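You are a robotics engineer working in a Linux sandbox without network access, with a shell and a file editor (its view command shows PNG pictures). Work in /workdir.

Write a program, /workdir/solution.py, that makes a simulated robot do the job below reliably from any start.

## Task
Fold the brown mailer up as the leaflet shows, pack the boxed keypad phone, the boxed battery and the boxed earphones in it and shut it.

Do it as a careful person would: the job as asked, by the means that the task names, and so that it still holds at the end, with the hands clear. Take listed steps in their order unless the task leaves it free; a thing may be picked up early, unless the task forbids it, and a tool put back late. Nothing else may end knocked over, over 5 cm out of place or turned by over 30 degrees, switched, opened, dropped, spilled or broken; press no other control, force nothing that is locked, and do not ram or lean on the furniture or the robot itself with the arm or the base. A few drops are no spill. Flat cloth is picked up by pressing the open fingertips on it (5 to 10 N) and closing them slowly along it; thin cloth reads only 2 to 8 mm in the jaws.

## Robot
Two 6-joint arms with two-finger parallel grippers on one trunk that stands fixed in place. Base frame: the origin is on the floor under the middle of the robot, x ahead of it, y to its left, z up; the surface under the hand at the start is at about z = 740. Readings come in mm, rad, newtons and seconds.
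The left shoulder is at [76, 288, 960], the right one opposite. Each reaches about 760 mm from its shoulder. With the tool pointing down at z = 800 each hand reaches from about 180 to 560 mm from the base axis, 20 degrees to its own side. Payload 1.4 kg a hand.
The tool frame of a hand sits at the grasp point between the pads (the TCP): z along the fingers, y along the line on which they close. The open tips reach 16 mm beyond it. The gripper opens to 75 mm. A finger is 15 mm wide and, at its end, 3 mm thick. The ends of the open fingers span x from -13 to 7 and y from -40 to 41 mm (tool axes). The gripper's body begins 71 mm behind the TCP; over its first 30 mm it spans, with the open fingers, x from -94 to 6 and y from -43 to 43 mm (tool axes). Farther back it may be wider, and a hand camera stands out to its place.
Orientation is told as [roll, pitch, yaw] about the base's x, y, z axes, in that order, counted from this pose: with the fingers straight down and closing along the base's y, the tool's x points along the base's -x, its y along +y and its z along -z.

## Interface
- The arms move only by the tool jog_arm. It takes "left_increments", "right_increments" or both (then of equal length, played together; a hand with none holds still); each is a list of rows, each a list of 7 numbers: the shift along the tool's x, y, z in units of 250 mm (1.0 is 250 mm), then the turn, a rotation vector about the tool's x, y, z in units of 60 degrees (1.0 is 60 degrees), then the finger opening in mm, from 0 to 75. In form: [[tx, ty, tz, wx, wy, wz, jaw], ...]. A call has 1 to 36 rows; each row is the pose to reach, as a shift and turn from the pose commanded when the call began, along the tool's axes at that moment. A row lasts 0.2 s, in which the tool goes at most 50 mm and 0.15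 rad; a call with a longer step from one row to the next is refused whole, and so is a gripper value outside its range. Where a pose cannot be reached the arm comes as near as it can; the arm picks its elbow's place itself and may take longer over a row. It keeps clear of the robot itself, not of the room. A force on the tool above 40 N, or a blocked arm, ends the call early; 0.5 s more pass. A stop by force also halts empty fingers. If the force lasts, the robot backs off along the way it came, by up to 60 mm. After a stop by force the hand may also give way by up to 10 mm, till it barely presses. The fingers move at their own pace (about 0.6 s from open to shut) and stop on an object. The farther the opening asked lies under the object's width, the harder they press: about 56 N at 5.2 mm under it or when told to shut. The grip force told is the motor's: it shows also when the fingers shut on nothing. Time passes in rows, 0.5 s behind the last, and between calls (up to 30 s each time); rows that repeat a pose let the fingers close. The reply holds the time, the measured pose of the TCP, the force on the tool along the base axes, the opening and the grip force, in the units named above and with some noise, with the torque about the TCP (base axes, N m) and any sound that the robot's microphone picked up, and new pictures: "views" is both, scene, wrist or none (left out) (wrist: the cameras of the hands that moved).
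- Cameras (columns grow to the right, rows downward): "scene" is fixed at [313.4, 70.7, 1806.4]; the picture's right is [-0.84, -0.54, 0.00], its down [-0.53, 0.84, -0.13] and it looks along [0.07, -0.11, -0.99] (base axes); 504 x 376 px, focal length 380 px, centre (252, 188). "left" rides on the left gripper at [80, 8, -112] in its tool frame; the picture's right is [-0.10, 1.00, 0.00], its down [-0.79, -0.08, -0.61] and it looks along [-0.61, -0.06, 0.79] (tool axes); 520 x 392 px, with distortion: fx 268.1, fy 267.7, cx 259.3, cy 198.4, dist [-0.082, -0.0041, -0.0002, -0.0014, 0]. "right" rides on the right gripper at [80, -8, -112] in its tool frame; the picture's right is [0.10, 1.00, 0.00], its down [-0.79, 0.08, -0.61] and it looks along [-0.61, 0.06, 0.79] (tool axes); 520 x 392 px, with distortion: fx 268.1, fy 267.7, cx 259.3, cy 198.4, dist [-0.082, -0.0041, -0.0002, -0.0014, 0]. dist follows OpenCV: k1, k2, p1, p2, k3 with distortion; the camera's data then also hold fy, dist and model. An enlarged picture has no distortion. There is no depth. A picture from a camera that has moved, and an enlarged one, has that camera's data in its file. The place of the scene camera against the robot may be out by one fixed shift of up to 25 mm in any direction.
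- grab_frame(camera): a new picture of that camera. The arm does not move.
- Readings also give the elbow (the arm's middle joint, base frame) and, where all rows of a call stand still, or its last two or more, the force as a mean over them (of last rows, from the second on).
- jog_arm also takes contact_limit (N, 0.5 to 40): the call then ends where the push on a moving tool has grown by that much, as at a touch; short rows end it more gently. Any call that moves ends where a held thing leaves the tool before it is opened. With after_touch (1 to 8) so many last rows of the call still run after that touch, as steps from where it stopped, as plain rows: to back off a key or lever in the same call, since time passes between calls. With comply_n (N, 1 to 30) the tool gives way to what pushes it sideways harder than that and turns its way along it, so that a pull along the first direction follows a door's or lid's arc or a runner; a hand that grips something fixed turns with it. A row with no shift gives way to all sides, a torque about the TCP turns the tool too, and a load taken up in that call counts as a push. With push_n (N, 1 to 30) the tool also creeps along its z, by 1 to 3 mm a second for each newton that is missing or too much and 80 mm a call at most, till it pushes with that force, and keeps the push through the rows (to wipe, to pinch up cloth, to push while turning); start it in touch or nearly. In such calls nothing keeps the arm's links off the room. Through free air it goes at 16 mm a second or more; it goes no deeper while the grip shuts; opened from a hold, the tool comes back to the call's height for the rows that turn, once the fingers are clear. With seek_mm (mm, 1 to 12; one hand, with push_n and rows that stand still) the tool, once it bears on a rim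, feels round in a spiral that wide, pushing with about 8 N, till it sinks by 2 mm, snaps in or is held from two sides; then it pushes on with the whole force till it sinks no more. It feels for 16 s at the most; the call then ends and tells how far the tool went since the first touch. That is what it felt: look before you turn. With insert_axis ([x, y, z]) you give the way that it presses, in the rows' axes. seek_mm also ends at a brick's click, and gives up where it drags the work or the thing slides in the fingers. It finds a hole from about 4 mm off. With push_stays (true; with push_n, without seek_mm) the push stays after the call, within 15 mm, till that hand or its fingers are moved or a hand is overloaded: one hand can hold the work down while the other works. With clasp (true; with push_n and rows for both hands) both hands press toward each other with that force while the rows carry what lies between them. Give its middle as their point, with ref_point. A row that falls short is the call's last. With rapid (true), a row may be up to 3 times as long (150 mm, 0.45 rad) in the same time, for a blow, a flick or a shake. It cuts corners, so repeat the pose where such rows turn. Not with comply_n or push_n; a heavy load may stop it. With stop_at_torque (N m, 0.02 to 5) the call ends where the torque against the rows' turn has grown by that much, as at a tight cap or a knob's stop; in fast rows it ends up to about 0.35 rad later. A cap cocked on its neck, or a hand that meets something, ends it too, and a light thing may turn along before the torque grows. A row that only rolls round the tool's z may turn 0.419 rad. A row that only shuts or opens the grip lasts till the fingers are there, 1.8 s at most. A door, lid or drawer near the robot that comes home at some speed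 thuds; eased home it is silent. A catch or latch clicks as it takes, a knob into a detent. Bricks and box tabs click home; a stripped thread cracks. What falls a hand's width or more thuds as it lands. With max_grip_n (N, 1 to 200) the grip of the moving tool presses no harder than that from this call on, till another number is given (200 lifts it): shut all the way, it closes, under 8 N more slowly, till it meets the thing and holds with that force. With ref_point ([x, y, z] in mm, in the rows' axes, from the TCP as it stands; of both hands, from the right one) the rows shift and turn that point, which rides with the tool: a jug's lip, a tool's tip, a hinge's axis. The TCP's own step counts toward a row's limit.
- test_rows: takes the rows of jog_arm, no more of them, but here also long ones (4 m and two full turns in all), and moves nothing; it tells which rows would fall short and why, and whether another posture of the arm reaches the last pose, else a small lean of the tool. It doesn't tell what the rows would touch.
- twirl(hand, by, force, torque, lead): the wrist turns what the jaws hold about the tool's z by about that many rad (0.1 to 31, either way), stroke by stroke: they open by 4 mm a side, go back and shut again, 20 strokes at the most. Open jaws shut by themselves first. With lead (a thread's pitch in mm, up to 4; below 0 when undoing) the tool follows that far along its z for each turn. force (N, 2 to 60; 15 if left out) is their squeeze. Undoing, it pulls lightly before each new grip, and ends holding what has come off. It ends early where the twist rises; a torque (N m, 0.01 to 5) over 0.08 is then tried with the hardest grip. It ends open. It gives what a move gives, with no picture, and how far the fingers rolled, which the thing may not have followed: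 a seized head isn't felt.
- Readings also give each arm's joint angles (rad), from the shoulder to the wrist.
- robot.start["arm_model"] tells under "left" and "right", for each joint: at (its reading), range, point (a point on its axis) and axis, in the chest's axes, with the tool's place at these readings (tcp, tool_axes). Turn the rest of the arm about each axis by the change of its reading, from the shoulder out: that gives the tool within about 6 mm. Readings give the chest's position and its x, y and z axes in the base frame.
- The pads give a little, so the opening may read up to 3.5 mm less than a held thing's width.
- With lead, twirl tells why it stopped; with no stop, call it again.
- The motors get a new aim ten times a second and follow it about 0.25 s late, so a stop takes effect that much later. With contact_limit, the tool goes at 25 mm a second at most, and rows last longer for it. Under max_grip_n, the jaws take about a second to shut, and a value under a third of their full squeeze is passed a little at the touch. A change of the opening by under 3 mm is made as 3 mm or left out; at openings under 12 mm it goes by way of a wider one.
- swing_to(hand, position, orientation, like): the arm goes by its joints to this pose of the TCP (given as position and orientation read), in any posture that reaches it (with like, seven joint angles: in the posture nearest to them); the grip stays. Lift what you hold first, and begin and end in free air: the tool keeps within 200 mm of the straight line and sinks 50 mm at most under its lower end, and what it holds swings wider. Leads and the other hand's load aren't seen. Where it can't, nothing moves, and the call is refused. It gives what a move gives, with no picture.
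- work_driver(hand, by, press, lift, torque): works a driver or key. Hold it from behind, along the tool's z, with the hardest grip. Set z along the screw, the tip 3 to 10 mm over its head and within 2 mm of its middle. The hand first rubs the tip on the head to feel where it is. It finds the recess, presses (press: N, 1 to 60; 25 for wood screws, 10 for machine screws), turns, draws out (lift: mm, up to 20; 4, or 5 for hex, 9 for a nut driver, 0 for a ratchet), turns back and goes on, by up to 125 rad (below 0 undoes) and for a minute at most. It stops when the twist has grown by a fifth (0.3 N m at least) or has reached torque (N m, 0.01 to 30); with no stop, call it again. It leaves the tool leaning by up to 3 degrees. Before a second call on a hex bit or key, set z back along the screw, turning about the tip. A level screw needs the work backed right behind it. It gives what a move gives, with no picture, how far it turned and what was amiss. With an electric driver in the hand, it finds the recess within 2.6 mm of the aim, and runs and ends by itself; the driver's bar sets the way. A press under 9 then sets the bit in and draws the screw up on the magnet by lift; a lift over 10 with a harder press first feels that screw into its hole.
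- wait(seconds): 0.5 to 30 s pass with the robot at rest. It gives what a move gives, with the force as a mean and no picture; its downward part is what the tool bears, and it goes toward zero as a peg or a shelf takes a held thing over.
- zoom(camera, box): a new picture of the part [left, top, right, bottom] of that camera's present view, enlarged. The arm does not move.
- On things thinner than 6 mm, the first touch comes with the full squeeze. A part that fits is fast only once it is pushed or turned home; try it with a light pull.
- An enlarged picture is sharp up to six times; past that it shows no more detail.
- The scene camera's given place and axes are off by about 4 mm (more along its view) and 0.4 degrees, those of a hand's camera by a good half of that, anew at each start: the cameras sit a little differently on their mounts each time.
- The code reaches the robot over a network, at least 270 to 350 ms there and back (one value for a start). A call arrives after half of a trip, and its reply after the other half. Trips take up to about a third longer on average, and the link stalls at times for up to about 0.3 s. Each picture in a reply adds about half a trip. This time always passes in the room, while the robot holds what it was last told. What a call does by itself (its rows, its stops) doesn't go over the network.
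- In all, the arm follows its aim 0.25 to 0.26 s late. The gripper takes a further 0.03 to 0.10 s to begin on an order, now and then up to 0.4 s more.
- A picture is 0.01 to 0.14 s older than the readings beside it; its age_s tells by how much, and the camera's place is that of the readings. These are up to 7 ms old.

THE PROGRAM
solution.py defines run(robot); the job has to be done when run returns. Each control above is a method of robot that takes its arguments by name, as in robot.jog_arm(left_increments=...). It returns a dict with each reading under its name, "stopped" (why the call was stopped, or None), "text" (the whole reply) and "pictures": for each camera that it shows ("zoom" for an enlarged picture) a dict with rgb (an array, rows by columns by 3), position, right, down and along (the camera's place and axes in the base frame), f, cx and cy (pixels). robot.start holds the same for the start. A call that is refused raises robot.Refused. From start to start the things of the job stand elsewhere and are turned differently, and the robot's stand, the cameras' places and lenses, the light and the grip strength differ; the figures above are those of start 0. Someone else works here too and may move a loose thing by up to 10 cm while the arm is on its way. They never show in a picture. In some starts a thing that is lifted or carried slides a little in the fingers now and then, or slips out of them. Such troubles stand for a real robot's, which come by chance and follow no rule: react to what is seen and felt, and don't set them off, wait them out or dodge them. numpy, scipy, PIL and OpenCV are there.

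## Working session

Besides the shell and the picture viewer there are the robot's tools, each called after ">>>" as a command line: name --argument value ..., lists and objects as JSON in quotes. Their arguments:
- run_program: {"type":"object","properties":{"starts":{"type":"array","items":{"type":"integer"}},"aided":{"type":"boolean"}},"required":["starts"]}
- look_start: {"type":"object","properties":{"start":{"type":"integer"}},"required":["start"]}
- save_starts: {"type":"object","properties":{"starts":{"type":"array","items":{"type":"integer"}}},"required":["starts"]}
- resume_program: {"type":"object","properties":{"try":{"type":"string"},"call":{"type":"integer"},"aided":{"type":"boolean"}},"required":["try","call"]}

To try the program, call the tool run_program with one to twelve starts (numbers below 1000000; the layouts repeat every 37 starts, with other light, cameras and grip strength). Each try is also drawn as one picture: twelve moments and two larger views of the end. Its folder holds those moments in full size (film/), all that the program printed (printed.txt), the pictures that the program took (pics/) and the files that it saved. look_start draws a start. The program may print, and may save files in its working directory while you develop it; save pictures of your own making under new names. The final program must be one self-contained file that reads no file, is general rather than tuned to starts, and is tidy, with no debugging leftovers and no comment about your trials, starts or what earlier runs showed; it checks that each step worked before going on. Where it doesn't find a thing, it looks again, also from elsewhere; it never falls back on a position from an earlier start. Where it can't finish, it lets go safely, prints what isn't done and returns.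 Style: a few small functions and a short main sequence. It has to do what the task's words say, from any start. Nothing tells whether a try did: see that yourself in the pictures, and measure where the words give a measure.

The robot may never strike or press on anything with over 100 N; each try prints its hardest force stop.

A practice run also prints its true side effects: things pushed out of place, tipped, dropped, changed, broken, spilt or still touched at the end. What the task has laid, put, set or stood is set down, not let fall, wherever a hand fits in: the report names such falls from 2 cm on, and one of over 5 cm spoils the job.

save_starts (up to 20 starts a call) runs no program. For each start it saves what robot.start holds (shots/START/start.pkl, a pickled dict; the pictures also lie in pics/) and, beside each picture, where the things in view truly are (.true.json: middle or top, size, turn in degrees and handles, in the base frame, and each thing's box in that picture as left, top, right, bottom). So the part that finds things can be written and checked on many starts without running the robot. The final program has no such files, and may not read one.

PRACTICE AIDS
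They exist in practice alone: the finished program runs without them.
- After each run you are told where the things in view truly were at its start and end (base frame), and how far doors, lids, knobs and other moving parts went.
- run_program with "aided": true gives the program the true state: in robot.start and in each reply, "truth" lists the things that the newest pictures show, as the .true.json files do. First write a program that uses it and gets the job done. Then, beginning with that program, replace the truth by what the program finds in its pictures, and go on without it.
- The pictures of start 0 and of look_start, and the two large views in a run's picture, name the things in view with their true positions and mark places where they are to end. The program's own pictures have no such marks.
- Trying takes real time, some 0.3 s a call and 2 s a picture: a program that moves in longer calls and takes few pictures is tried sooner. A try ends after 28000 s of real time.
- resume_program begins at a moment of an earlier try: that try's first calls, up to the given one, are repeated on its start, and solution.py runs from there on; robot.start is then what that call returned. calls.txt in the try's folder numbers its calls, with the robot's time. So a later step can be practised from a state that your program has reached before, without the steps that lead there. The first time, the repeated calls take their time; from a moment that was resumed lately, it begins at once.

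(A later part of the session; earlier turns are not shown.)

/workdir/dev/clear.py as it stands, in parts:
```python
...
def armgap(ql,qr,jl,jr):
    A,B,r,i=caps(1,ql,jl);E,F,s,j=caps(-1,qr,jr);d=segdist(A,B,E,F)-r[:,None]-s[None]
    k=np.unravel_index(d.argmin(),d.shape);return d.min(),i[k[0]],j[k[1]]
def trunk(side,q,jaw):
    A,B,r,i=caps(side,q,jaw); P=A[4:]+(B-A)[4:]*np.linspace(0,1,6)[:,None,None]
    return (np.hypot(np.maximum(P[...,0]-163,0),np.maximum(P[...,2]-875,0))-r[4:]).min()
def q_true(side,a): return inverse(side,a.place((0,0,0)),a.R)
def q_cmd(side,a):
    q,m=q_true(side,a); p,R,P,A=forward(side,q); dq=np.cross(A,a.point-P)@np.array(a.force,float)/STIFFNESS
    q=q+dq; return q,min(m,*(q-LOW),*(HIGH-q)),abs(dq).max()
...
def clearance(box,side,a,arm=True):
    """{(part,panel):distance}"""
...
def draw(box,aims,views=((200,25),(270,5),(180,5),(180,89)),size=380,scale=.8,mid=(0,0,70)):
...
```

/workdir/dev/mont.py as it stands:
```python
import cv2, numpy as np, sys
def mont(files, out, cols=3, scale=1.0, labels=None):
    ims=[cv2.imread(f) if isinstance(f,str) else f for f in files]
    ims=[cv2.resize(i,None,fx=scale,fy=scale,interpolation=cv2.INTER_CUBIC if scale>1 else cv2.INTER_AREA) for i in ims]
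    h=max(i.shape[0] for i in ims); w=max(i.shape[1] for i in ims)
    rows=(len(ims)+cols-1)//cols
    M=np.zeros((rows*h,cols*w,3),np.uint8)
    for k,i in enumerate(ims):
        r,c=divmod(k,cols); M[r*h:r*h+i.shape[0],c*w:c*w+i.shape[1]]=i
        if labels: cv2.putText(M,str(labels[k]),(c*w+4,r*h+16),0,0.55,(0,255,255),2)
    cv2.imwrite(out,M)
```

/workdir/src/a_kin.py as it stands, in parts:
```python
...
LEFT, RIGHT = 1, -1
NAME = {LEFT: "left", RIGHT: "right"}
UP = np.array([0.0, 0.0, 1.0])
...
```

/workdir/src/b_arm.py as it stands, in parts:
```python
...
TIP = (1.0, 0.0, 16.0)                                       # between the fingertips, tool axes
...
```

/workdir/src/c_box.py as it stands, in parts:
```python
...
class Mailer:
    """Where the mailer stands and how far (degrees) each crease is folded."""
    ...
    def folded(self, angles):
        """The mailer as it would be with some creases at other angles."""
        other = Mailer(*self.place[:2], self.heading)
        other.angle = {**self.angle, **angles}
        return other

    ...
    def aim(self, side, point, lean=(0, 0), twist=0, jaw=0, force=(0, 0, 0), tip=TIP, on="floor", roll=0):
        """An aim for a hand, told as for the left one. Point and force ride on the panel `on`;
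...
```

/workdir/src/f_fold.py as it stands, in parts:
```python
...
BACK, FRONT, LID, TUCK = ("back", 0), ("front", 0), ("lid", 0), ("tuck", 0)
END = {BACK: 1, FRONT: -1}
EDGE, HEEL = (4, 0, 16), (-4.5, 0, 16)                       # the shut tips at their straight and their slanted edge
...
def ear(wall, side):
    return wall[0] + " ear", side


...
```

```bash
cd /workdir && cat dev/harness.py dev/runner.py dev/x19.py dev/x20.py; cat dev/dry.py; cat dev/lg.py; cat dev/p6.py
```

```text
# ======== practice harness
import pickle, sys, os
np.set_printoptions(precision=2,suppress=True,linewidth=200)
def fmt(v,d=0): return '('+' '.join('%.*f'%(d,x) for x in v)+')'
class Spy:
    def __init__(s,r,n=0): s._r=r; s.n=n; s.start=r.start; s.last=r.start; s.Refused=r.Refused; s.log=[]; s.pics=[]
    def __getattr__(s,k):
        def call(**a):
            r=s.last=getattr(s._r,k)(**a); s.n+=1
            for key in r:
                if 'reach' in key or 'sound' in key or 'heard' in key: print('  !',s.n,key[:22],str(r[key])[:110])
            if r.get('stopped'): print('  STOP',s.n,r['stopped'][:100])
            s.log.append({**{x:r[x] for x in r if x!='pictures'},'n':s.n})
            if r.get('pictures'): s.pics.append({**r,'n':s.n})
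            return r
        return call
TN={'front wall':'front','back wall':'back','lid':'lid','tuck flap':'tuck','front ear':'front ear','back ear':'back ear','outer wall':'outer','wall top':'rim','inner wall':'inner','lid wing':'wing'}
def true_angles(r):
    out={}
    for t in r.get('truth') or []:
        if 'now' in t:
            w=t['name'].split()[2:]; s={'left':1,'right':-1}.get(w[0],0); out[TN[' '.join(w[abs(s):])],s]=t['now']
    return out
def true_pose(r):
    for t in r.get('truth') or []:
        if t['name']=='brown mailer': return np.array([*t['centre'][:2],TABLE]),(t['yaw']+270)%360-180,t['tilt']
def short(k): return ''.join(w[0] for w in k[0].split())+{0:k[0][1:3],1:'L',-1:'R'}[k[1]]
G={'seen':{}}
def note(tag,*sides,sync=False):
    r=G['spy'].last; arms,box=G['arms'],G['box']; T=true_angles(r); P=true_pose(r)
    ch=' '.join('%s=%g'%(short(k),v) for k,v in T.items() if abs(v-G['seen'].get(k,0))>.9); G['seen'].update(T)
    m='' if not P or fmt(P[0][:2])+str(P[1:])==G.get('pose') else 'M%s h%d t%d'%(fmt(P[0][:2]),P[1],P[2])
    if P: G['pose']=fmt(P[0][:2])+str(P[1:])
    print(G['spy'].n,tag,*['%s%s F%s%s'%(NAME[s][0],fmt(box.local(s,arms[s].tip())),fmt(yaw(-box.heading)@arms[s].force()*[1,s,1],1),' w%.0f'%arms[s].width if arms[s].aim.jaw or arms[s].width>1 else '') for s in sides],m,ch)
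    if sync and P: box.place,box.heading=P[:2]; box.angle.update(T)
_search=Sight.search
def _s2(self,views,folds):
    n=_search(self,views,folds); T=true_angles(G['spy'].last); b=self.box; P=true_pose(G['spy'].last)
    print(G['spy'].n,' see',n,fmt(b.place[:2],1),'%.1f'%b.heading,'/%s %d'%(fmt(P[0][:2]),P[1]) if P else '',' '.join('%s=%.1f/%s'%(short(f),b.angle[f],T.get(f)) for f in folds)); return n
Sight.search=_s2
def checkpoint(name):
    j=G['job']; a=j.arms; d={k:v for k,v in vars(j).items() if k not in('robot','arms','box','sight','scene','table','goods')}; d['_t']=vars(j.table); d['_g']=[(g.place,g.heading) for g in j.goods]
    pickle.dump(dict(n=G['spy'].n,arms={s:dict(command=a[s].command,error=a[s].error,aim=vars(a[s].aim)) for s in NAME},box=vars(j.box),sight=(j.sight.state,j.sight.doubt),scene=j.scene.lens,rest=d),open('ck_%s.pkl'%name,'wb')); print('== checkpoint',name,G['spy'].n,'t=%.0f'%G['spy'].last.get('time',0))
def begin(robot,resume=None):
    spy=G['spy']=Spy(robot)
    if resume:
        import glob
        d=pickle.load(open(glob.glob('/workdir/runs/%s*/ck_%s.pkl'%resume)[0],'rb')); spy.n=d['n']
        j=Job.__new__(Job); j.robot=spy; j.arms=arms=Arms(spy); j.box=Mailer(0,0,0); vars(j.box).update(d['box']); j.scene=View(d['scene']); j.sight=Sight(arms,j.box); j.sight.state,j.sight.doubt=d['sight']; vars(j).update(d['rest'])
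        j.goods=goods()
        if '_t' in d['rest']:
            j.table=Table.__new__(Table); vars(j.table).update(j._t)
            for g,v in zip(j.goods,j._g): g.place,g.heading=v
        else: j.table=Table([j.scene])
        for s in NAME: vars(arms[s]).update(d['arms'][s]); arms[s].aim=Aim(**d['arms'][s]['aim'])
    else: j=Job(spy)
    G.update(job=j,arms=j.arms,box=j.box); return j
def end():
    pickle.dump(G['spy'].log,open('log.pkl','wb')); pickle.dump(G['spy'].pics,open('pics.pkl','wb'))

def run(robot):
    job=begin(robot,RESUME)
    try: main(job)
    except SystemExit: print('aborted')
    except Failed as e: print('FAILED',e)
    finally: end()
def main(job):
    for good in job.goods: pack(job,good); note('packed '+fmt(job.box.local(LEFT,good.place))+' %.0f'%good.heading)
    checkpoint('packed')
    lids(job)
def lids(job):
    for side in NAME: fold_wing(job,side)
    checkpoint('wings')
    fold_tuck(job); checkpoint('creased')
    tuck_in(job); press_lid(job)
    job.overview(job.box.place,200)
def PRE(job):
    job.box.angle.update({BACK:88,FRONT:89,LID:1,**{ear(w,s):89 for w in END for s in NAME},**{(n,s):a for n,a in (('outer',90),('rim',81),('inner',98)) for s in NAME}}); job.arms.state=dict(job.box.angle); job.move({s:[aside(job,s)] for s in NAME})
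    fake_goods(job,int(o.get('k',30)))
RESUME=('051_start30','side-1')
def main(job):
    fold_tuck(job); checkpoint('creased')
    tuck_in(job)
    job.overview(job.box.place,200)
def PRE(job):
    job.box.angle.update({BACK:88,FRONT:89,LID:-2,**{ear(w,s):89 for w in END for s in NAME},**{(n,s):a for n,a in (('outer',90),('rim',81),('inner',98),('wing',86)) for s in NAME}}); job.arms.state=dict(job.box.angle); job.move({s:[above(job,s)] for s in NAME})
RESUME=('055_start30','wings')
import sys,glob,inspect,copy
sys.path.insert(0,'/workdir/dev')
for _f in sorted(glob.glob('/workdir/src/*.py')): exec(compile(open(_f).read(),_f,'exec'))
exec(open('/workdir/dev/clear.py').read())
from mont import mont
np.set_printoptions(precision=2,suppress=True,linewidth=200)
_aim=Mailer.aim
def _aim2(s,*a,**k):
    r=_aim(s,*a,**k); r.state=dict(s.angle) if getattr(s,'copy',0) else None; return r
_fo=Mailer.folded
def _fo2(s,a):
    r=_fo(s,a); r.copy=1; return r
Mailer.folded=_fo2
Mailer.aim=_aim2
_rep=replace
def replace(a,**k):
    r=_rep(a,**k); r.state=getattr(a,'state',None); return r
def fmt(v,d=0): return '('+' '.join('%.*f'%(d,x) for x in v)+')'
class DryArm:
    def __init__(s,side): s.side=side; s.aim=Aim(np.array([300,250.*side,960]),np.diag([-1.,1,-1]),75); s.width=3; s.name=NAME[side]
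    def tip(s): return s.aim.point
    def force(s): return np.array(s.aim.force,float)
class DryArms:
    def __init__(s,box,quiet=False): s.arm={k:DryArm(k) for k in NAME}; s.box=box; s.state=dict(box.angle); s.quiet=quiet; s.shots=[]; s.reply={'stopped':None,'text':''}; s.all=[]; s.rowcount=0; s.out=[]
    def __getitem__(s,k): return s.arm[k]
    def move(s,ways,step=40,views='none',**o):
        line=[f for f in inspect.stack(0)[1:5] if f.function not in('move','look','follow')][0]; b=copy.copy(s.box); W={};M={k:(9,0) for k in ways};D={k:0 for k in ways};G=(999,)
        for n in range(max(map(len,ways.values()))):
            legs={k:(s[k].aim,w[min(n,len(w)-1)]) for k,w in ways.items()}
            new=[getattr(w[n],'state',None) for w in ways.values() if n<len(w)]; new=[x for x in new if x]; st=dict(new[0]) if new else s.state
            if new: st={k:max((x[k] for x in new),key=lambda v:abs(v-s.box.angle[k])) for k in st}
            parts=max(gap((a.place(e.tip),a.R),(e.point,e.R),12,.15) for a,e in legs.values())
            s.rowcount+=max(gap((a.place(e.tip),a.R),(e.point,e.R),step,.125) for a,e in legs.values())
            for t in np.arange(1,parts+1)/parts:
                b.angle={k:s.state[k]+t*(st[k]-s.state[k]) for k in st}
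                A={k:legs[k][0].toward(legs[k][1],t) if k in legs else s[k].aim for k in NAME}; Q={k:q_cmd(k,A[k]) for k in NAME}; QT={k:q_true(k,A[k])[0] for k in NAME}
                G=min(G,armgap(QT[1],QT[-1],A[1].jaw,A[-1].jaw)+(n,))
                for k in NAME:
                    if k in ways:
                        q=Q[k][0]; j=np.r_[q-LOW,HIGH-q]; M[k]=min(M[k],(Q[k][1],'%d:q%d'%(n,j.argmin()%6+1) if j.min()<=Q[k][1]+1e-6 else '%d:far'%n),key=lambda x:x[0]); D[k]=max(D[k],Q[k][2])
                        tr=trunk(k,q,A[k].jaw)
                        if tr<15: M[k]=min(M[k],(tr/100,'%d:trunk'%n),key=lambda x:x[0])
                    for key,d in clearance(b,k,A[k]).items():
                        if d<{'tip':-1.6,'fing':1.5}.get(key[0],7) and d<W.get((k,)+key,(99,))[0]: W[(k,)+key]=(d,n)
            s.state=st
            for k in ways: s[k].aim=legs[k][1]
            s.all.append((b.place,b.heading,dict(st),{k:s[k].aim for k in NAME}))
        key='%s:%d'%(line.function,line.lineno)
        if not s.out or s.out[-1][0]!=key: s.out.append([key,{},0])
        rec=s.out[-1][1]; c=s.out[-1][2]; s.out[-1][2]+=len(max(ways.values(),key=len))
        def put(k,v,t):
            if v<rec.get(k,(1e9,))[0]: rec[k]=(v,t)
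        for k in ways:
            if M[k][0]<.2: put((k,'m'),M[k][0],'%s m%.2f[%s+%d]'%(NAME[k][0],*M[k],c))
            if D[k]>.16: put((k,'d'),-D[k],'%s dq%.2f'%(NAME[k][0],D[k]))
        if G[0]<28: put('g',G[0],'gap%d[%d,%d]@%d'%(*G[:3],G[3]+c))
        for k,v in W.items():
            if k[0] in ways and (v[0]<-4.5 or k[1] not in('tip','fing')): put((k[0],k[1].replace('tip','fing'),k[2]),v[0],'%s.%s-%s=%.0f@%d'%(NAME[k[0]][0],k[1],k[2],v[0],v[1]+c))
        return True
    def show(s,idx,out='/workdir/dev/a.png',views=((200,25),(270,5),(180,5)),**k):
        ims=[]
        for i in idx:
            b=copy.copy(s.box); b.place,b.heading,b.angle,A=s.all[i]; ims+=draw(b,A,views,**k)
        mont(ims,out,len(views) if len(views)>1 else 3)
def note(*a,**k): pass
import pickle,sys,glob,numpy as np
run=glob.glob('/workdir/runs/%s*'%sys.argv[1])[0]; L=pickle.load(open(run+'/log.pkl','rb'))
a,b=map(int,sys.argv[2:4]); side=sys.argv[4]
for r in L:
    if a<=r['n']<=b:
        T={t['name'].replace('brown mailer ',''):t.get('now') for t in r.get('truth') or []}
        print(r['n'],r.get(side+'_position'),r.get(side+'_force'),[T.get(k) for k in sys.argv[5:]],[l for l in r['text'].split('\n') if 'leant' in l])
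from dry import *
box=Mailer(428,-10,0); box.angle.update({BACK:89,FRONT:89,LID:1,**{ear(w,s):89 for w in END for s in NAME},**{(n,s):a for n,a in (('outer',90),('rim',81),('inner',98)) for s in NAME}})
for ang in (135,170):
  out=[]
  for lx in (25,32,40,46):
   for ly in (-30,-40,-48,-55):
    for tw in (-90,-65,-45,-20,0,20):
      v=[];m=[];g=[]
      for side in NAME:
        H=box.aim(-side,(-20,81,65),(22,-52),0,0,(0,0,-15)); qh=q_true(-side,H)[0]
        b=box.folded({('wing',side):ang}); a=b.aim(side,(168,125,-4),(lx,ly),tw,0,(0,0,4),EDGE,'wing')
        q,mm,dq=q_cmd(side,a); c=clearance(b,side,a); c={k:d+(0 if k[0] in('tip','fing') else -6) for k,d in c.items() if not(k[1][0]=='w' and k[0] in('tip',))}
        k=min(((d+(4 if k[1][0]=='w' else 0),k) for k,d in c.items())); v.append(k); m.append(min(mm,trunk(side,q,0)/100)); g.append(armgap(*[q,qh][::side],0,0)[0])
      out.append((min(min(v)[0],min(m)*30,min(g)/3),lx,ly,tw,min(v),min(m),min(g)))
  for o in sorted(out,reverse=True)[:8]: print(ang,'%.1f'%o[0],o[1:4],'%.0f %s'%o[4],'m%.2f g%.0f'%o[5:])
```

```bash
cd /workdir && ls runs | tail -12; ls runs/059_start30 runs/059_start30/film; cat runs/059_start30/printed.txt | tail -40; cat runs/058_start30/printed.txt | tail -40; cat dev/clear.py
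```

```text
048_start30
049_start30
050_start30
051_start30
052_start30
053_start30
054_start30
055_start30
056_start30
057_start30
058_start30
059_start30
runs/059_start30:
calls.txt
ck_creased.pkl
film
film.png
log.pkl
pics
pics.pkl
printed.txt
solution.py

runs/059_start30/film:
00_982s.png
01_982s.png
02_1034s.png
03_1034s.png
04_1034s.png
05_1034s.png
06_1089s.png
07_1089s.png
08_1089s.png
09_1089s.png
10_1134s.png
11_1134s.png
499 fork l(67 40 208) F(-0.1 -0.4 -0.4) w6 r(-24 81 62) F(-0.2 -0.8 -12.0) M(437 -13) h0 t0 rR=91.8 oR=90.4 iR=87.6 wR=82.7 wL=86 fro=90 lid=-1.5 bac=89.2 rL=80.6 iL=98.7
503 30 l(36 39 201) F(3.2 -2.4 -1.5) w7  tuc=16.6 lid=8.3
506 60 l(23 38 192) F(-0.3 -1.0 -1.0) w6 M(438 -13) h-1 t0 tuc=51.2
  STOP 507 stopped in row 2 (left hand): the held thing left the tool; the commanded pose is now the measured o
  STOP 509 stopped in row 3 (left hand): the held thing left the tool; the commanded pose is now the measured o
  STOP 511 stopped in row 3 (left hand): the held thing left the tool; the commanded pose is now the measured o
  STOP 513 stopped in row 3 (left hand): the held thing left the tool; the commanded pose is now the measured o
519 80 l(9 41 179) F(-0.3 1.8 -1.3) w6 M(439 -14) h-1 t0 tuc=60 lid=17.1
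525 95 l(3 39 174) F(2.1 -1.9 -3.7) w36 M(439 -15) h-1 t0 tuc=61.2 lid=19.8
529 112 l(12 35 172) F(4.4 -1.2 -6.7) w37  tuc=66.6 lid=17.9
533 128 l(23 35 172) F(3.8 -0.6 -8.8) w37  tuc=75.1 lid=13.6 bac=90.1
534 off l(-43 73 194) F(-3.8 2.1 2.2) w36 r(-15 82 59) F(-2.1 1.3 -9.2)  tuc=41.8 lid=7.3 bac=91.2
536  see 436 (427.1 -11.4) -0.3 /(439 -15) -1 lid=7.4/7.3 tuc=41.0/41.8
== checkpoint creased 536 t=1054
545 stop r(64 22 7) F(-0.3 -0.9 1.6)  oL=89.6
546 stop r(64 27 -1) F(0.0 -2.0 -11.4) M(438 -15) h-1 t0 
557 40 l(-54 -14 152) F(-0.2 0.1 -0.2) w75  tuc=55.6 lid=39.3 wR=87.4 wL=87.6
565 40 90 l(-44 -19 130) F(3.6 0.8 -2.6) w67 r(64 26 -1) F(-0.1 -1.8 -11.4) M(439 -15) h-1 t0 lid=52.8 tuc=56.7
569 41 103 l(-41 -13 121) F(4.9 0.6 -1.2) w57 r(68 25 -2) F(-0.9 -1.1 -11.1) M(445 -13) h-3 t0 bac=90 lid=60.1 tuc=51.7
573 42 116 l(-37 -13 114) F(6.6 -0.7 -1.8) w47 r(69 25 -2) F(-0.8 -1.2 -11.1) M(445 -13) h-3 t2 tuc=47.7 lid=67.9
577 52 116 l(-38 -14 101) F(-0.7 -0.1 0.5) w46 r(69 25 -1) F(-0.9 -1.1 -11.1) M(416 -12) h-10 t0 lid=65.5 bac=91.2 tuc=41.4
579 61 116 l(-44 -14 81) F(-0.9 0.1 0.7) w46 r(69 25 -1) F(-0.9 -1.1 -11.1)  lid=80.4
584 69 116 l(-45 -18 71) F(0.2 -0.9 -3.4) w46 r(69 25 -2) F(-0.9 -1.1 -11.1) M(418 -16) h-10 t0 lid=86.8 tuc=36.2
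585 open l(-19 -15 77) F(-0.4 0.6 -0.9) w70 M(375 -16) h-16 t0 tuc=35.2
586 pressed l(-20 -14 74) F(5.1 -2.2 -14.9) w70  tuc=31
587 up l(-15 -16 116) F(-0.1 0.8 2.2) w70  lid=62.7 tuc=33
588  see 175 (363.6 -11.3) -16.5 /(375 -16) -16 lid=55.5/58.0 tuc=38.7/33.0
499 fork l(67 40 210) F(0.3 -0.8 -0.8) w6 r(-24 81 62) F(-0.1 -0.9 -12.1) M(437 -13) h0 t0 rR=90 iR=89.3 oR=90.1 wR=82.7 wL=86 fro=90 lid=-1.5 bac=89.1 rL=80.6 iL=98.7
505 30 l(48 37 204) F(3.4 -1.9 -0.4) w7 M(438 -13) h-1 t1 rR=92.4 iR=87 tuc=15.6 lid=4.6
508 60 l(41 37 196) F(1.6 -0.7 -0.7) w6 M(440 -14) h-2 t0 tuc=48.1
  STOP 509 stopped in row 2 (left hand): the held thing left the tool; the commanded pose is now the measured o
  STOP 511 stopped in row 2 (left hand): the held thing left the tool; the commanded pose is now the measured o
514 85 l(35 39 182) F(1.2 -0.5 -3.1) w6 M(441 -15) h-2 t0 rR=94.8 iR=85.5 tuc=70.2 lid=8.1
518 100 l(28 39 179) F(0.4 -0.7 -4.9) w36  tuc=69 lid=10.4
522 115 l(31 37 176) F(1.8 -1.6 -7.9) w36  tuc=75.2 lid=8.6
526 130 l(37 38 176) F(3.0 -2.0 -9.1) w36  tuc=79.7 lid=6.3
527 off l(-17 72 212) F(0.2 -0.1 0.3) w36 r(-22 81 60) F(-1.0 0.3 -10.8)  tuc=45.4 lid=1.6
529  see 406 (429.9 -11.2) -2.3 /(441 -15) -3 lid=2.8/1.5 tuc=61.1/45.4
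== checkpoint creased 529 t=1041
538 stop r(64 25 6) F(-0.0 -2.1 1.4) M(441 -15) h-3 t0 rR=93.9 oL=89.6
539 stop r(63 27 -2) F(0.2 -2.1 -11.1) M(440 -15) h-3 t0 
549 40 l(-52 -14 139) F(0.2 -0.0 -1.9) w75  tuc=64.5 lid=44.5 wR=87.9 wL=87.9
553 40 90 l(-48 -13 127) F(3.8 -1.9 -3.0) w66 r(63 27 -1) F(0.2 -2.1 -11.2) M(441 -15) h-2 t0 tuc=79.4 lid=47.3
554 41 103 l(-41 -14 123) F(3.9 -2.3 -3.7) w58 r(66 27 -2) F(-0.4 -1.7 -11.2) M(443 -17) h-2 t0 tuc=87.7
556 42 116 l(-35 -15 114) F(4.6 -2.2 -3.0) w48 r(66 27 -2) F(-0.4 -1.7 -11.1)  tuc=106.3 lid=51.4
558 52 116 l(-40 -17 98) F(4.1 -1.5 -2.1) w48 r(66 27 -2) F(-0.4 -1.7 -11.1)  tuc=111.6 lid=58.7
560 61 116 l(-44 -18 83) F(3.4 -0.2 -1.0) w48 r(66 27 -2) F(-0.4 -1.7 -11.1)  lid=65.5
562 69 116 l(-45 -18 70) F(3.2 0.7 -0.3) w48 r(66 27 -2) F(-0.4 -1.7 -11.1)  lid=72
563 open l(-5 -14 89) F(-1.4 -0.2 -3.2) w70 M(442 -17) h-2 t0 tuc=102.4 lid=69.9
564 pressed l(-12 -12 63) F(0.6 -0.4 -8.3) w70 M(441 -17) h-2 t0 tuc=88.5 lid=91.1
565 up l(-12 -12 120) F(-0.4 -0.2 0.7) w69  
566  see 416 (430.1 -12.7) -1.3 /(441 -17) -2 lid=81.3/91.1 tuc=85.0/88.5
# offline clearance model; exec'd after the src files
from scipy.ndimage import distance_transform_edt as _edt
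_F={}
for _k,_o in OUTLINES.items():
    _m=np.zeros((1200,1400),'u1'); cv2.fillPoly(_m,[np.round((_o+[300,300])*2*16).astype('i4')],1,8,4); _F[_k]=(_edt(1-_m)/2).astype('f4')
def _cloud():
    C={}
    P=[]
    for z in np.r_[16:-20:-2.,-20:-58:-3.]:
        xb=np.interp(z,[-58,-47,-35,-20,0,16],[-94,-92,-55,-37,-17,-4.5]); th=np.interp(z,[-58,-55,-20,0,16],[24,24,10,5,2.5])
        for x in np.linspace(xb,7,max(4,int((7-xb)/4))): P+=[(x,0,z),(x,th,z)]
        for y in np.linspace(0,th,max(2,int(th/3))): P+=[(xb,y,z),(7,y,z)]
    P=np.array(P); C['tip']=P[P[:,2]>=8]; C['fing']=P[P[:,2]<8]
    g=np.mgrid[-94:7.1:20j,-45:45:19j,-85:-60:6j].reshape(3,-1).T
    C['body']=g[(abs(g[:,0]+43.5)>50)|(abs(g[:,1])>44)|(g[:,2]>-61)]
    a=np.linspace(0,2*np.pi,28,endpoint=False)
    C['motor']=np.array([(-44+30*np.cos(t),30*np.sin(t),z) for t in a for z in np.arange(-200,-85,6.)])
    C['cam']=np.r_[[(x,y,-121+z) for x in np.arange(-14,70,4.) for y in(-7,7) for z in(-6,6)],np.mgrid[66:96:7j,-18:18:7j,-136:-106:7j].reshape(3,-1).T]
    return C
CLOUD=_cloud()
def links(side,q):
    P=np.array([[60,300,919],[80,300,960],[80,300,1224],[20,300,1469],[-19.5,300,1543],[20,264.7,1543.]])*[1,side,1]
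    A=np.array([[0,0,-side],[0,1,0],[0,1,0],[0,1,0],[-side,0,0],[0,1,0.]]); R=np.eye(3); p=np.zeros(3); out=[]
    for i,r in enumerate(rot(A*q[:,None])):
        p=p+R@(P[i]-r@P[i]); R=R@r; out.append((R,R@P[i]+p))
    t,T=forward(side,q)[:2]; return out+[(T,t)]
CAPS=[(1,(0,0,0),(0,0,264),36),(2,(0,-20,0),(0,20,0),38),(2,(-58,0,40),(-60,0,230),32),(3,(0,-15,0),(0,15,0),34),(3,(-50,0,20),(-50,0,74),28),(3,(-65,0,74),(-20,0,74),30),
 (5,(0,50,0),(0,-35,0),31),(6,(-80,-32,-72),(-80,32,-72),16),(6,(-44,-32,-72),(-44,32,-72),16),(6,(-7,-32,-72),(-7,32,-72),16),(6,(-80,0,-95),(-80,0,-85),18),(6,(0,0,-121),(78,0,-121),8),(6,(80,0,-121),(80,0,-120),15),
 (7,(0,1,12),(-3,10,-55),5),(7,(-5,2,10),(-50,12,-42),6),(7,(-85,12,-56),(-3,12,-56),12)]
def caps(s,q,jaw):
    L=links(s,q); A=[];B=[];r=[];idx=[]
    for k,(l,a,b,rad) in enumerate(CAPS):
        for sg in ((1,-1) if l==7 else (s if l<6 else 1,)):
            R,p=L[min(l,6)]; f=lambda v:R@(np.array([v[0],sg*(v[1]+(jaw/2 if l==7 else 0)),v[2]]))+p
            A.append(f(a));B.append(f(b));r.append(rad);idx.append(k)
    return np.array(A),np.array(B),np.array(r),idx
def segdist(A,B,C,D):
    u=(B-A)[:,None];v=(D-C)[None];w=A[:,None]-C[None]
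    a=(u*u).sum(-1);b=(u*v).sum(-1);c=(v*v).sum(-1);d=(u*w).sum(-1);e=(v*w).sum(-1)
    s=np.clip((b*e-c*d)/(a*c-b*b+1e-6),0,1);t=np.clip((b*s+e)/c,0,1);s=np.clip((b*t-d)/a,0,1)
    return np.linalg.norm(w+s[...,None]*u-t[...,None]*v,axis=-1)
def armgap(ql,qr,jl,jr):
    A,B,r,i=caps(1,ql,jl);E,F,s,j=caps(-1,qr,jr);d=segdist(A,B,E,F)-r[:,None]-s[None]
    k=np.unravel_index(d.argmin(),d.shape);return d.min(),i[k[0]],j[k[1]]
def trunk(side,q,jaw):
    A,B,r,i=caps(side,q,jaw); P=A[4:]+(B-A)[4:]*np.linspace(0,1,6)[:,None,None]
    return (np.hypot(np.maximum(P[...,0]-163,0),np.maximum(P[...,2]-875,0))-r[4:]).min()
def q_true(side,a): return inverse(side,a.place((0,0,0)),a.R)
def q_cmd(side,a):
    q,m=q_true(side,a); p,R,P,A=forward(side,q); dq=np.cross(A,a.point-P)@np.array(a.force,float)/STIFFNESS
    q=q+dq; return q,min(m,*(q-LOW),*(HIGH-q)),abs(dq).max()
def short(k): return ''.join(w[0] for w in k[0].split())+{0:k[0][1:3],1:'L',-1:'R'}[k[1]]
_C={}
def clearance(box,side,a,arm=True):
    """{(part,panel):distance}"""
    X=[];lab=[];rad=[];p=a.place((0,0,0))
    for n,P in CLOUD.items():
        if n in('tip','fing'): P=P+[0,a.jaw/2,0]; P=np.r_[P,P*[1,-1,1]]
        X.append(P@a.R.T+p); lab.append(n); rad.append(np.zeros(len(P)))
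    if arm:
        A,B,r,i=caps(side,q_true(side,a)[0],0); t=np.linspace(0,1,12)[:,None,None]
        X.append((A[:7]+(B-A)[:7]*t).reshape(-1,3)); lab.append('arm'); rad.append(np.tile(r[:7],12))
    ends=np.r_[0,np.cumsum([len(x) for x in X])[:-1]]; X=(np.concatenate(X)-box.place)@yaw(box.heading); rad=np.concatenate(rad)
    out={(n,'table'):d for n,d in zip(lab,np.minimum.reduceat(X[:,2]-rad,ends))}
    key=tuple(box.angle.values())
    if _C.get('k')!=key: _C.update(k=key,F={k:box.frame(*k) for k in OUTLINES})
    FR=_C['F']
    for k in OUTLINES:
        R,p=FR[k]; Y=(X-p)@R; I=np.clip(np.round((Y[:,:2]+300)*2).astype(int),0,[1399,1199])
        d2=_F[k][I[:,1],I[:,0]]; d=np.hypot(d2,np.maximum(abs(Y[:,2]-1.5)-1.5,0))-rad
        for n,v,s,e in zip(lab,np.minimum.reduceat(d,ends),ends,np.r_[ends[1:],len(d)]):
            if v<1.5 and n!='arm':
                groups=[np.arange(s,e)]
                if n in('tip','fing'):
                    a1,a2=len(CLOUD['tip']),len(CLOUD['fing']); groups=[np.r_[j*a1:(j+1)*a1,2*a1+j*a2:2*a1+(j+1)*a2] for j in (0,1)]
                    if a.jaw<1: groups=[np.concatenate(groups)]
                for g in groups:
                    w=Y[g,2][d2[g]==0]-1.5
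                    if len(w) and d[g[(g>=s)&(g<e)]].min()<1.5: v=min(v,-min(w.max(),-w.min())-1.5)
            out[n,short(k)]=v
    return out
def draw(box,aims,views=((200,25),(270,5),(180,5),(180,89)),size=380,scale=.8,mid=(0,0,70)):
    ims=[]
    for az,el in views:
        d=-np.array([np.cos(np.radians(az))*np.cos(np.radians(el)),np.sin(np.radians(az))*np.cos(np.radians(el)),np.sin(np.radians(el))]); r=unit(np.cross(d,UP)); V=np.c_[r,np.cross(d,r),d]
        pts=[];col=[]
        for n,(k,o) in enumerate(OUTLINES.items()):
            R,p=box.frame(*k); yy,xx=np.nonzero(_F[k][::2,::2]==0); P=np.c_[xx-300,yy-300,xx*0+1.5]@R.T+p
            pts.append(P); col.append(np.tile(np.array([90,140,190])*(.55+.45*abs(R[:,2]@unit([.3,.5,.8])))+[n%3*14,n%2*14,0],(len(P),1)))
        for side,a in aims.items():
            for n,P in CLOUD.items():
                if n in('tip','fing'): P=P+[0,a.jaw/2,0]; P=np.r_[P,P*[1,-1,1]]
                P=(P@a.R.T+a.place((0,0,0))-box.place)@yaw(box.heading); pts.append(P); col.append(np.tile({'tip':(0,0,255),'fing':(0,150,0) if side>0 else (200,0,0)}.get(n,(90,90,90)),(len(P),1)))
        P=(np.concatenate(pts)-mid)@V; col=np.concatenate(col); o=np.argsort(-P[:,2]); I=np.round(P[o,:2]*scale+size/2).astype(int); ok=((I>=0)&(I<size-1)).all(1)
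        im=np.full((size,size,3),255,'u1'); I=I[ok]; c=col[o][ok]
        im[np.c_[I[:,1],I[:,1]+1,I[:,1],I[:,1]+1].ravel(),np.c_[I[:,0],I[:,0],I[:,0]+1,I[:,0]+1].ravel()]=np.repeat(c,4,0); ims.append(im)
    return ims
def camview(box,side,a,scale=.6):
    p=a.place((0,0,0))+a.R@[80,8*side,-112]; R=a.R@np.array([[-.1*side,1,0],[-.79,-.08*side,-.61],[-.61,-.06*side,.79]]).T
    v=View.__new__(View); v.R,v.p=R,p; v.lens=dict(f=268,cx=259,cy=198,dist=[-.082,0,0,0,0])
    im=np.zeros((392,520,3),'u1'); im[:]=(160,120,80); pts=[];col=[]
    for n,(k,o) in enumerate(OUTLINES.items()):
        Rk,pk=box.frame(*k); yy,xx=np.nonzero(_F[k]==0); P=(np.c_[xx/2-300,yy/2-300,xx*0+1.5]@Rk.T+pk)@yaw(box.heading).T+box.place
        pts.append(P); col.append(np.tile(np.array([70,120,170])*(.55+.45*abs(Rk[:,2]@unit([.3,.5,.8])))+[n%3*14,n%2*14,0],(len(P),1)))
    for n in('tip','fing','body'):
        P=CLOUD[n]
        if n!='body': P=P+[0,a.jaw/2,0]; P=np.r_[P,P*[1,-1,1]]
        P=(P[:,None]+np.random.uniform(-2,2,(1,40,3))).reshape(-1,3)
        pts.append(P@a.R.T+a.place((0,0,0))); col.append(np.full((len(P),3),40))
    P=np.concatenate(pts); col=np.concatenate(col); z=(P-p)@R[:,2]; o=np.argsort(-z); o=o[z[o]>10]; r,c=v.project(P[o]); r=r.round().astype(int); c=c.round().astype(int); ok=(r>=0)&(r<391)&(c>=0)&(c<519)
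    r,c=r[ok],c[ok]; im[np.c_[r,r+1,r,r+1].ravel(),np.c_[c,c,c+1,c+1].ravel()]=np.repeat(col[o][ok],4,0)
    return cv2.resize(im,None,fx=scale,fy=scale,interpolation=cv2.INTER_AREA)
```

View /workdir/start0/pics/000_scene.png

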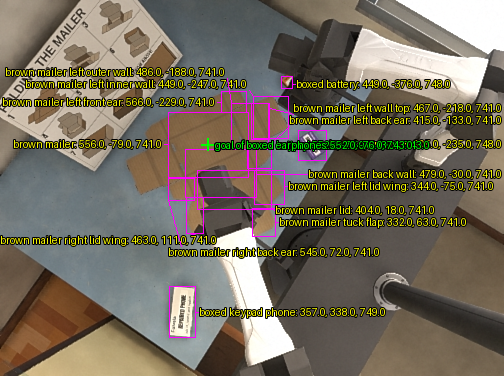

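```bash
cd /workdir && cat > dev/p8.py <<'E'
from dry import *
def mk(x,h=0):
    box=Mailer(x,-10,h); box.angle.update({BACK:89,FRONT:89,LID:1,**{ear(w,s):89 for w in END for s in NAME},**{(n,s):a for n,a in (('outer',90),('rim',85),('inner',95)) for s in NAME}}); return box
out=[]
for lx in (0,8):
 for ly in (-45,-55,-65,-75):
  for tw in (-90,75,90):
   for bx,by in ((185,70),(195,80),(195,95),(180,85)):
    v=[];m=[]
    for box in (mk(410),mk(435,5),mk(435,-5)):
      for ang in (0,70,140):
        b=box.folded({TUCK:ang}); a=b.aim(RIGHT,(bx,by,1.5),(0,ly),tw,3,(0,0,0),TIP,'lid',-lx); a.force=-11*UP
        q,mm,dq=q_cmd(RIGHT,a); c=clearance(b,RIGHT,a); c={k:d+(0 if k[0] in('tip','fing') else -6) for k,d in c.items() if not(k[1] in('lid','wR') and k[0] in('tip','fing'))}
        v.append(min(((d,k) for k,d in c.items()))); m.append((min(mm,trunk(RIGHT,q,0)/100),dq))
    out.append((min(min(v)[0],min(m)[0]*50),lx,ly,tw,bx,by,min(v),min(m)[0],max(x[1] for x in m)))
for o in sorted(out,reverse=True)[:20]: print('%.1f'%o[0],o[1:6],'%.0f %s'%o[6],'m%.2f dq%.2f'%o[7:])
E
cd dev && time python p8.py
```

```text
21.1 (8, -55, 75, 195, 95) 21 ('tip', 'tuc') m0.54 dq0.19
21.1 (0, -55, 75, 195, 95) 21 ('tip', 'tuc') m0.53 dq0.19
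20.6 (0, -45, 75, 195, 95) 21 ('tip', 'tuc') m0.50 dq0.18
20.5 (8, -45, 75, 195, 95) 21 ('tip', 'tuc') m0.53 dq0.17
20.1 (0, -65, 75, 195, 95) 21 ('tip', 'tuc') m0.40 dq0.20
19.9 (8, -65, 75, 195, 95) 21 ('tip', 'tuc') m0.40 dq0.20
19.1 (0, -65, -90, 195, 95) 19 ('fing', 'tuc') m0.40 dq0.16
18.6 (8, -65, -90, 195, 95) 19 ('fing', 'tuc') m0.41 dq0.16
16.0 (0, -55, -90, 195, 95) 16 ('fing', 'tuc') m0.52 dq0.13
15.4 (8, -55, -90, 195, 95) 15 ('fing', 'tuc') m0.59 dq0.13
13.7 (8, -55, 90, 195, 95) 21 ('tip', 'tuc') m0.27 dq0.19
13.6 (0, -55, 90, 195, 95) 21 ('tip', 'tuc') m0.27 dq0.19
13.2 (0, -45, 90, 195, 95) 20 ('tip', 'tuc') m0.26 dq0.18
13.2 (8, -45, 90, 195, 95) 20 ('tip', 'tuc') m0.26 dq0.18
12.7 (8, -65, 90, 195, 95) 21 ('tip', 'tuc') m0.25 dq0.20
12.4 (0, -65, 90, 195, 95) 21 ('tip', 'tuc') m0.25 dq0.20
11.6 (0, -45, 75, 195, 80) 12 ('fing', 'tuc') m0.48 dq0.18
11.4 (0, -75, 75, 195, 95) 21 ('tip', 'tuc') m0.23 dq0.21
11.3 (0, -75, -90, 195, 95) 21 ('tip', 'tuc') m0.23 dq0.18
11.3 (0, -55, 75, 195, 80) 11 ('body', 'wR') m0.48 dq0.19
real	0m5.905s
user	0m5.687s
sys	0m0.331s
```

```bash
cd /workdir && cat > dev/p8.py <<'E'
from dry import *
def mk(x,h=0):
    box=Mailer(x,-10,h); box.angle.update({BACK:89,FRONT:89,LID:1,**{ear(w,s):89 for w in END for s in NAME},**{(n,s):a for n,a in (('outer',90),('rim',85),('inner',95)) for s in NAME}}); return box
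out=[]
for ly in (-55,-62,-70):
   for bx,by in ((165,70),(175,70),(185,70),(165,60),(155,65)):
    v=[];m=[]
    for box in (mk(410),mk(435,5),mk(435,-5)):
      for ang in (0,70,145):
        b=box.folded({TUCK:ang}); a=b.aim(RIGHT,(bx,by,1.5),(0,ly),-90,3,(0,0,0),TIP,'lid'); a.force=-10*UP
        q,mm,dq=q_cmd(RIGHT,a); c=clearance(b,RIGHT,a); c={k:d+(0 if k[0] in('tip','fing') else -6) for k,d in c.items() if not(k[1] in('lid','wR') and k[0] in('tip','fing'))}
        v.append(min(((d,k) for k,d in c.items()))); m.append((min(mm,trunk(RIGHT,q,0)/100),dq))
    out.append((min(min(v)[0],min(m)[0]*50),ly,bx,by,min(v),min(m)[0],max(x[1] for x in m)))
for o in sorted(out,reverse=True)[:10]: print('%.1f'%o[0],o[1:4],'%.0f %s'%o[4],'m%.2f dq%.2f'%o[5:])
for ang in (-25,10,45,90,120,145):
  out=[]
  for lx in (-10,0,10,20,30):
   for ly in (-25,-40,-55):
    for tw in (-90,-60,-30,0,30,60):
      v=[];m=[];g=[]
      for box in (mk(412),mk(435,5),mk(435,-5)):
        H=box.aim(RIGHT,(170,70,1.5),(0,-62),-90,3,(0,0,0),TIP,'lid'); qh=q_true(RIGHT,H)[0]
        a=box.folded({TUCK:ang}).aim(LEFT,(277,10,-4),(lx,ly),tw,0,(0,0,4),EDGE,'tuck'); b=box.folded({TUCK:max(ang,0)})
        q,mm,dq=q_cmd(LEFT,a); c=clearance(b,LEFT,a); c={k:d+(0 if k[0] in('tip','fing') else -6)+(8 if k[1]=='tuc' and k[0]=='fing' else 0) for k,d in c.items() if not(k[1]=='tuc' and k[0] in('tip',))}
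        v.append(min((d,k) for k,d in c.items())); m.append(min(mm,trunk(LEFT,q,0)/100)); g.append(armgap(q,qh,0,0)[0])
      out.append((min(min(v)[0],min(m)*30,min(g)/3),lx,ly,tw,min(v),min(m),min(g)))
  for o in sorted(out,reverse=True)[:7]: print(ang,'%.1f'%o[0],o[1:4],'%.0f %s'%o[4],'m%.2f g%.0f'%o[5:])
E
cd dev && time python p8.py
```

```text
-5.0 (-70, 185, 70) -5 ('body', 'wR') m0.32 dq0.15
-6.3 (-62, 185, 70) -6 ('fing', 'tuc') m0.46 dq0.14
-27.0 (-55, 185, 70) -27 ('fing', 'tuc') m0.59 dq0.12
-29.3 (-55, 175, 70) -29 ('fing', 'tuc') m0.59 dq0.12
-52.5 (-70, 175, 70) -53 ('body', 'wR') m0.32 dq0.15
-52.5 (-70, 165, 60) -53 ('body', 'wR') m0.32 dq0.15
-52.5 (-70, 165, 70) -53 ('body', 'wR') m0.32 dq0.15
-52.5 (-62, 175, 70) -53 ('body', 'wR') m0.46 dq0.14
-52.5 (-70, 155, 65) -53 ('body', 'wR') m0.32 dq0.15
-52.5 (-55, 165, 70) -53 ('body', 'wR') m0.59 dq0.12
-25 12.0 (20, -40, -30) 12 ('fing', 'tuc') m0.53 g77
-25 11.7 (10, -40, 60) 12 ('body', 'tuc') m0.47 g83
-25 11.2 (10, -55, -60) 11 ('fing', 'tuc') m0.53 g78
-25 10.9 (20, -25, 30) 11 ('fing', 'tuc') m0.36 g82
-25 10.9 (10, -55, -30) 14 ('body', 'tuc') m0.36 g79
-25 10.6 (20, -40, 0) 11 ('body', 'tuc') m0.56 g80
-25 10.4 (10, -40, -90) 13 ('fing', 'tuc') m0.35 g76
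10 7.3 (10, -40, 0) 8 ('fing', 'tuc') m0.24 g85
10 7.1 (0, -55, 30) 7 ('fing', 'tuc') m0.25 g86
10 6.3 (0, -40, 60) 8 ('fing', 'tuc') m0.21 g88
10 6.3 (0, -55, 60) 6 ('fing', 'tuc') m0.44 g87
10 6.2 (0, -55, -90) 6 ('fing', 'tuc') m0.45 g83
10 6.0 (10, -25, 60) 6 ('fing', 'tuc') m0.31 g90
10 5.9 (10, -40, -30) 6 ('fing', 'tuc') m0.20 g82
45 13.3 (10, -40, -30) 13 ('fing', 'tuc') m0.52 g92
45 13.1 (10, -25, 60) 13 ('fing', 'tuc') m0.44 g103
45 12.4 (10, -40, 60) 12 ('fing', 'tuc') m0.42 g101
45 12.2 (0, -55, -60) 12 ('fing', 'tuc') m0.51 g92
45 12.1 (10, -40, 0) 12 ('fing', 'tuc') m0.55 g95
45 12.0 (0, -55, -30) 13 ('fing', 'tuc') m0.40 g91
45 12.0 (20, -25, 0) 12 ('fing', 'tuc') m0.58 g97
90 18.6 (20, -25, -60) 19 ('fing', 'tuc') m0.78 g61
90 18.2 (20, -25, -30) 18 ('fing', 'tuc') m0.76 g77
90 18.1 (20, -25, 30) 18 ('fing', 'tuc') m0.84 g103
90 17.9 (20, -25, -90) 18 ('fing', 'tuc') m0.83 g62
90 17.8 (20, -25, 0) 18 ('fing', 'tuc') m0.78 g100
90 17.5 (30, -25, -30) 17 ('fing', 'tuc') m1.02 g83
90 17.1 (30, -25, -60) 17 ('fing', 'tuc') m1.04 g68
120 19.6 (30, -25, -90) 20 ('fing', 'tuc') m1.13 g59
120 19.3 (30, -25, 0) 19 ('fing', 'tuc') m1.16 g94
120 19.2 (30, -25, -60) 19 ('fing', 'tuc') m1.15 g59
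120 19.1 (30, -25, -30) 19 ('fing', 'tuc') m1.14 g75
120 19.1 (20, -25, -30) 19 ('fing', 'tuc') m0.86 g71
120 17.9 (30, -40, -90) 18 ('fing', 'tuc') m0.98 g87
120 17.8 (20, -25, -90) 19 ('fing', 'tuc') m0.95 g53
145 16.9 (30, -25, -60) 18 ('fing', 'tuc') m1.20 g51
145 16.6 (30, -25, -90) 18 ('fing', 'tuc') m1.11 g50
145 16.3 (30, -40, -60) 16 ('fing', 'tuc') m1.08 g81
145 16.1 (30, -40, -90) 16 ('fing', 'tuc') m1.00 g78
145 15.9 (20, -25, -60) 16 ('fing', 'tuc') m0.92 g48
145 15.3 (20, -40, -60) 15 ('fing', 'tuc') m1.08 g78
145 14.9 (30, -25, -30) 15 ('fing', 'tuc') m1.18 g72
real	0m10.300s
user	0m10.280s
sys	0m0.220s
```

```bash
cd /workdir && cat > dev/p8.py <<'E'
from dry import *
def mk(x,h=0):
    box=Mailer(x,-10,h); box.angle.update({BACK:89,FRONT:89,LID:1,**{ear(w,s):89 for w in END for s in NAME},**{(n,s):a for n,a in (('outer',90),('rim',85),('inner',95)) for s in NAME}}); return box
out=[]
for ly in (-25,-32,-40,-48,-55):
 for roll in (0,-10):
   for bx,by in ((195,70),(205,70),(185,70),(195,62),(205,62),(212,66)):
    v=[];m=[]
    for box in (mk(410),mk(435,5),mk(435,-5)):
      for ang in (0,70,140):
        b=box.folded({TUCK:ang,LID:1+roll}); a=b.aim(RIGHT,(bx,by,1.5),(0,ly),90,3,(0,0,0),TIP,'lid',-roll); a.force=-9*UP
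        q,mm,dq=q_cmd(RIGHT,a); c=clearance(b,RIGHT,a); c={k:d+(0 if k[0] in('tip','fing') else -6) for k,d in c.items() if not(k[1] in('lid','wR') and k[0] in('tip','fing'))}
        v.append(min(((d,k) for k,d in c.items()))); m.append((min(mm,trunk(RIGHT,q,0)/100),dq))
    out.append((min(min(v)[0],min(m)[0]*50),ly,roll,bx,by,min(v),min(m)[0],max(x[1] for x in m)))
for o in sorted(out,reverse=True)[:20]: print('%.1f'%o[0],o[1:5],'%.0f %s'%o[5],'m%.2f dq%.2f'%o[6:])
E
cd dev && time python p8.py
```

```text
5.2 (-48, -10, 195, 70) 5 ('fing', 'tuc') m0.19 dq0.15
5.2 (-48, 0, 195, 70) 5 ('fing', 'tuc') m0.18 dq0.15
5.1 (-40, 0, 185, 70) 5 ('body', 'wR') m0.18 dq0.14
5.1 (-40, -10, 185, 70) 5 ('body', 'wR') m0.19 dq0.14
3.2 (-55, 0, 195, 70) 3 ('body', 'wR') m0.17 dq0.16
3.2 (-55, -10, 195, 70) 3 ('body', 'wR') m0.17 dq0.16
2.4 (-55, 0, 205, 70) 2 ('fing', 'tuc') m0.17 dq0.16
2.4 (-55, -10, 205, 70) 2 ('fing', 'tuc') m0.18 dq0.16
2.0 (-40, 0, 195, 70) 2 ('fing', 'tuc') m0.18 dq0.14
2.0 (-40, -10, 195, 70) 2 ('fing', 'tuc') m0.19 dq0.14
1.9 (-32, 0, 185, 70) 2 ('fing', 'tuc') m0.16 dq0.12
1.9 (-32, -10, 185, 70) 2 ('fing', 'tuc') m0.17 dq0.12
0.6 (-48, -10, 195, 62) 1 ('fing', 'tuc') m0.16 dq0.15
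0.6 (-48, 0, 195, 62) 1 ('fing', 'tuc') m0.16 dq0.15
0.5 (-48, 0, 185, 70) 1 ('body', 'wR') m0.18 dq0.15
0.5 (-48, -10, 185, 70) 1 ('body', 'wR') m0.19 dq0.15
0.4 (-48, 0, 205, 70) 0 ('fing', 'tuc') m0.18 dq0.15
0.4 (-48, -10, 205, 70) 0 ('fing', 'tuc') m0.19 dq0.15
-1.9 (-55, 0, 205, 62) -2 ('fing', 'tuc') m0.14 dq0.16
-1.9 (-55, -10, 205, 62) -2 ('fing', 'tuc') m0.14 dq0.16
real	0m3.819s
user	0m3.778s
sys	0m0.232s
```

```bash
cd /workdir && cat > dev/p9.py <<'E'
from dry import *
def mk(x,h=0):
    box=Mailer(x,-10,h); box.angle.update({BACK:89,FRONT:89,LID:1,**{ear(w,s):89 for w in END for s in NAME},**{(n,s):a for n,a in (('outer',90),('rim',85),('inner',95)) for s in NAME}}); return box
ims=[]
for ang,post in ((0,((10,-40),0)),(140,((25,-30),0))):
    b=mk(422).folded({TUCK:ang}); a=b.aim(RIGHT,(190,70,1.5),(0,-45),90,3,(0,0,0),TIP,'lid')
    l=b.aim(LEFT,(277,10,-4),*post,0,(0,0,4),EDGE,'tuck')
    print({k:round(float(v)) for k,v in clearance(b,RIGHT,a).items() if v<20})
    ims+=draw(b,{LEFT:l,RIGHT:a},((200,25),(270,5),(180,5)),size=440,scale=1.1,mid=(0,0,150))
mont(ims,'/workdir/dev/a.png',3)
E
cd dev && time python p9.py
```

```text
{('tip', 'lid'): 0, ('fing', 'lid'): 0, ('fing', 'tuc'): 18, ('tip', 'wR'): 3, ('fing', 'wR'): 0, ('body', 'wR'): 11, ('arm', 'wR'): 17}
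{('tip', 'lid'): 0, ('fing', 'lid'): 0, ('tip', 'tuc'): 18, ('fing', 'tuc'): 6, ('tip', 'wR'): 3, ('fing', 'wR'): 0, ('body', 'wR'): 11, ('arm', 'wR'): 17}
real	0m1.572s
user	0m1.882s
sys	0m0.283s
```

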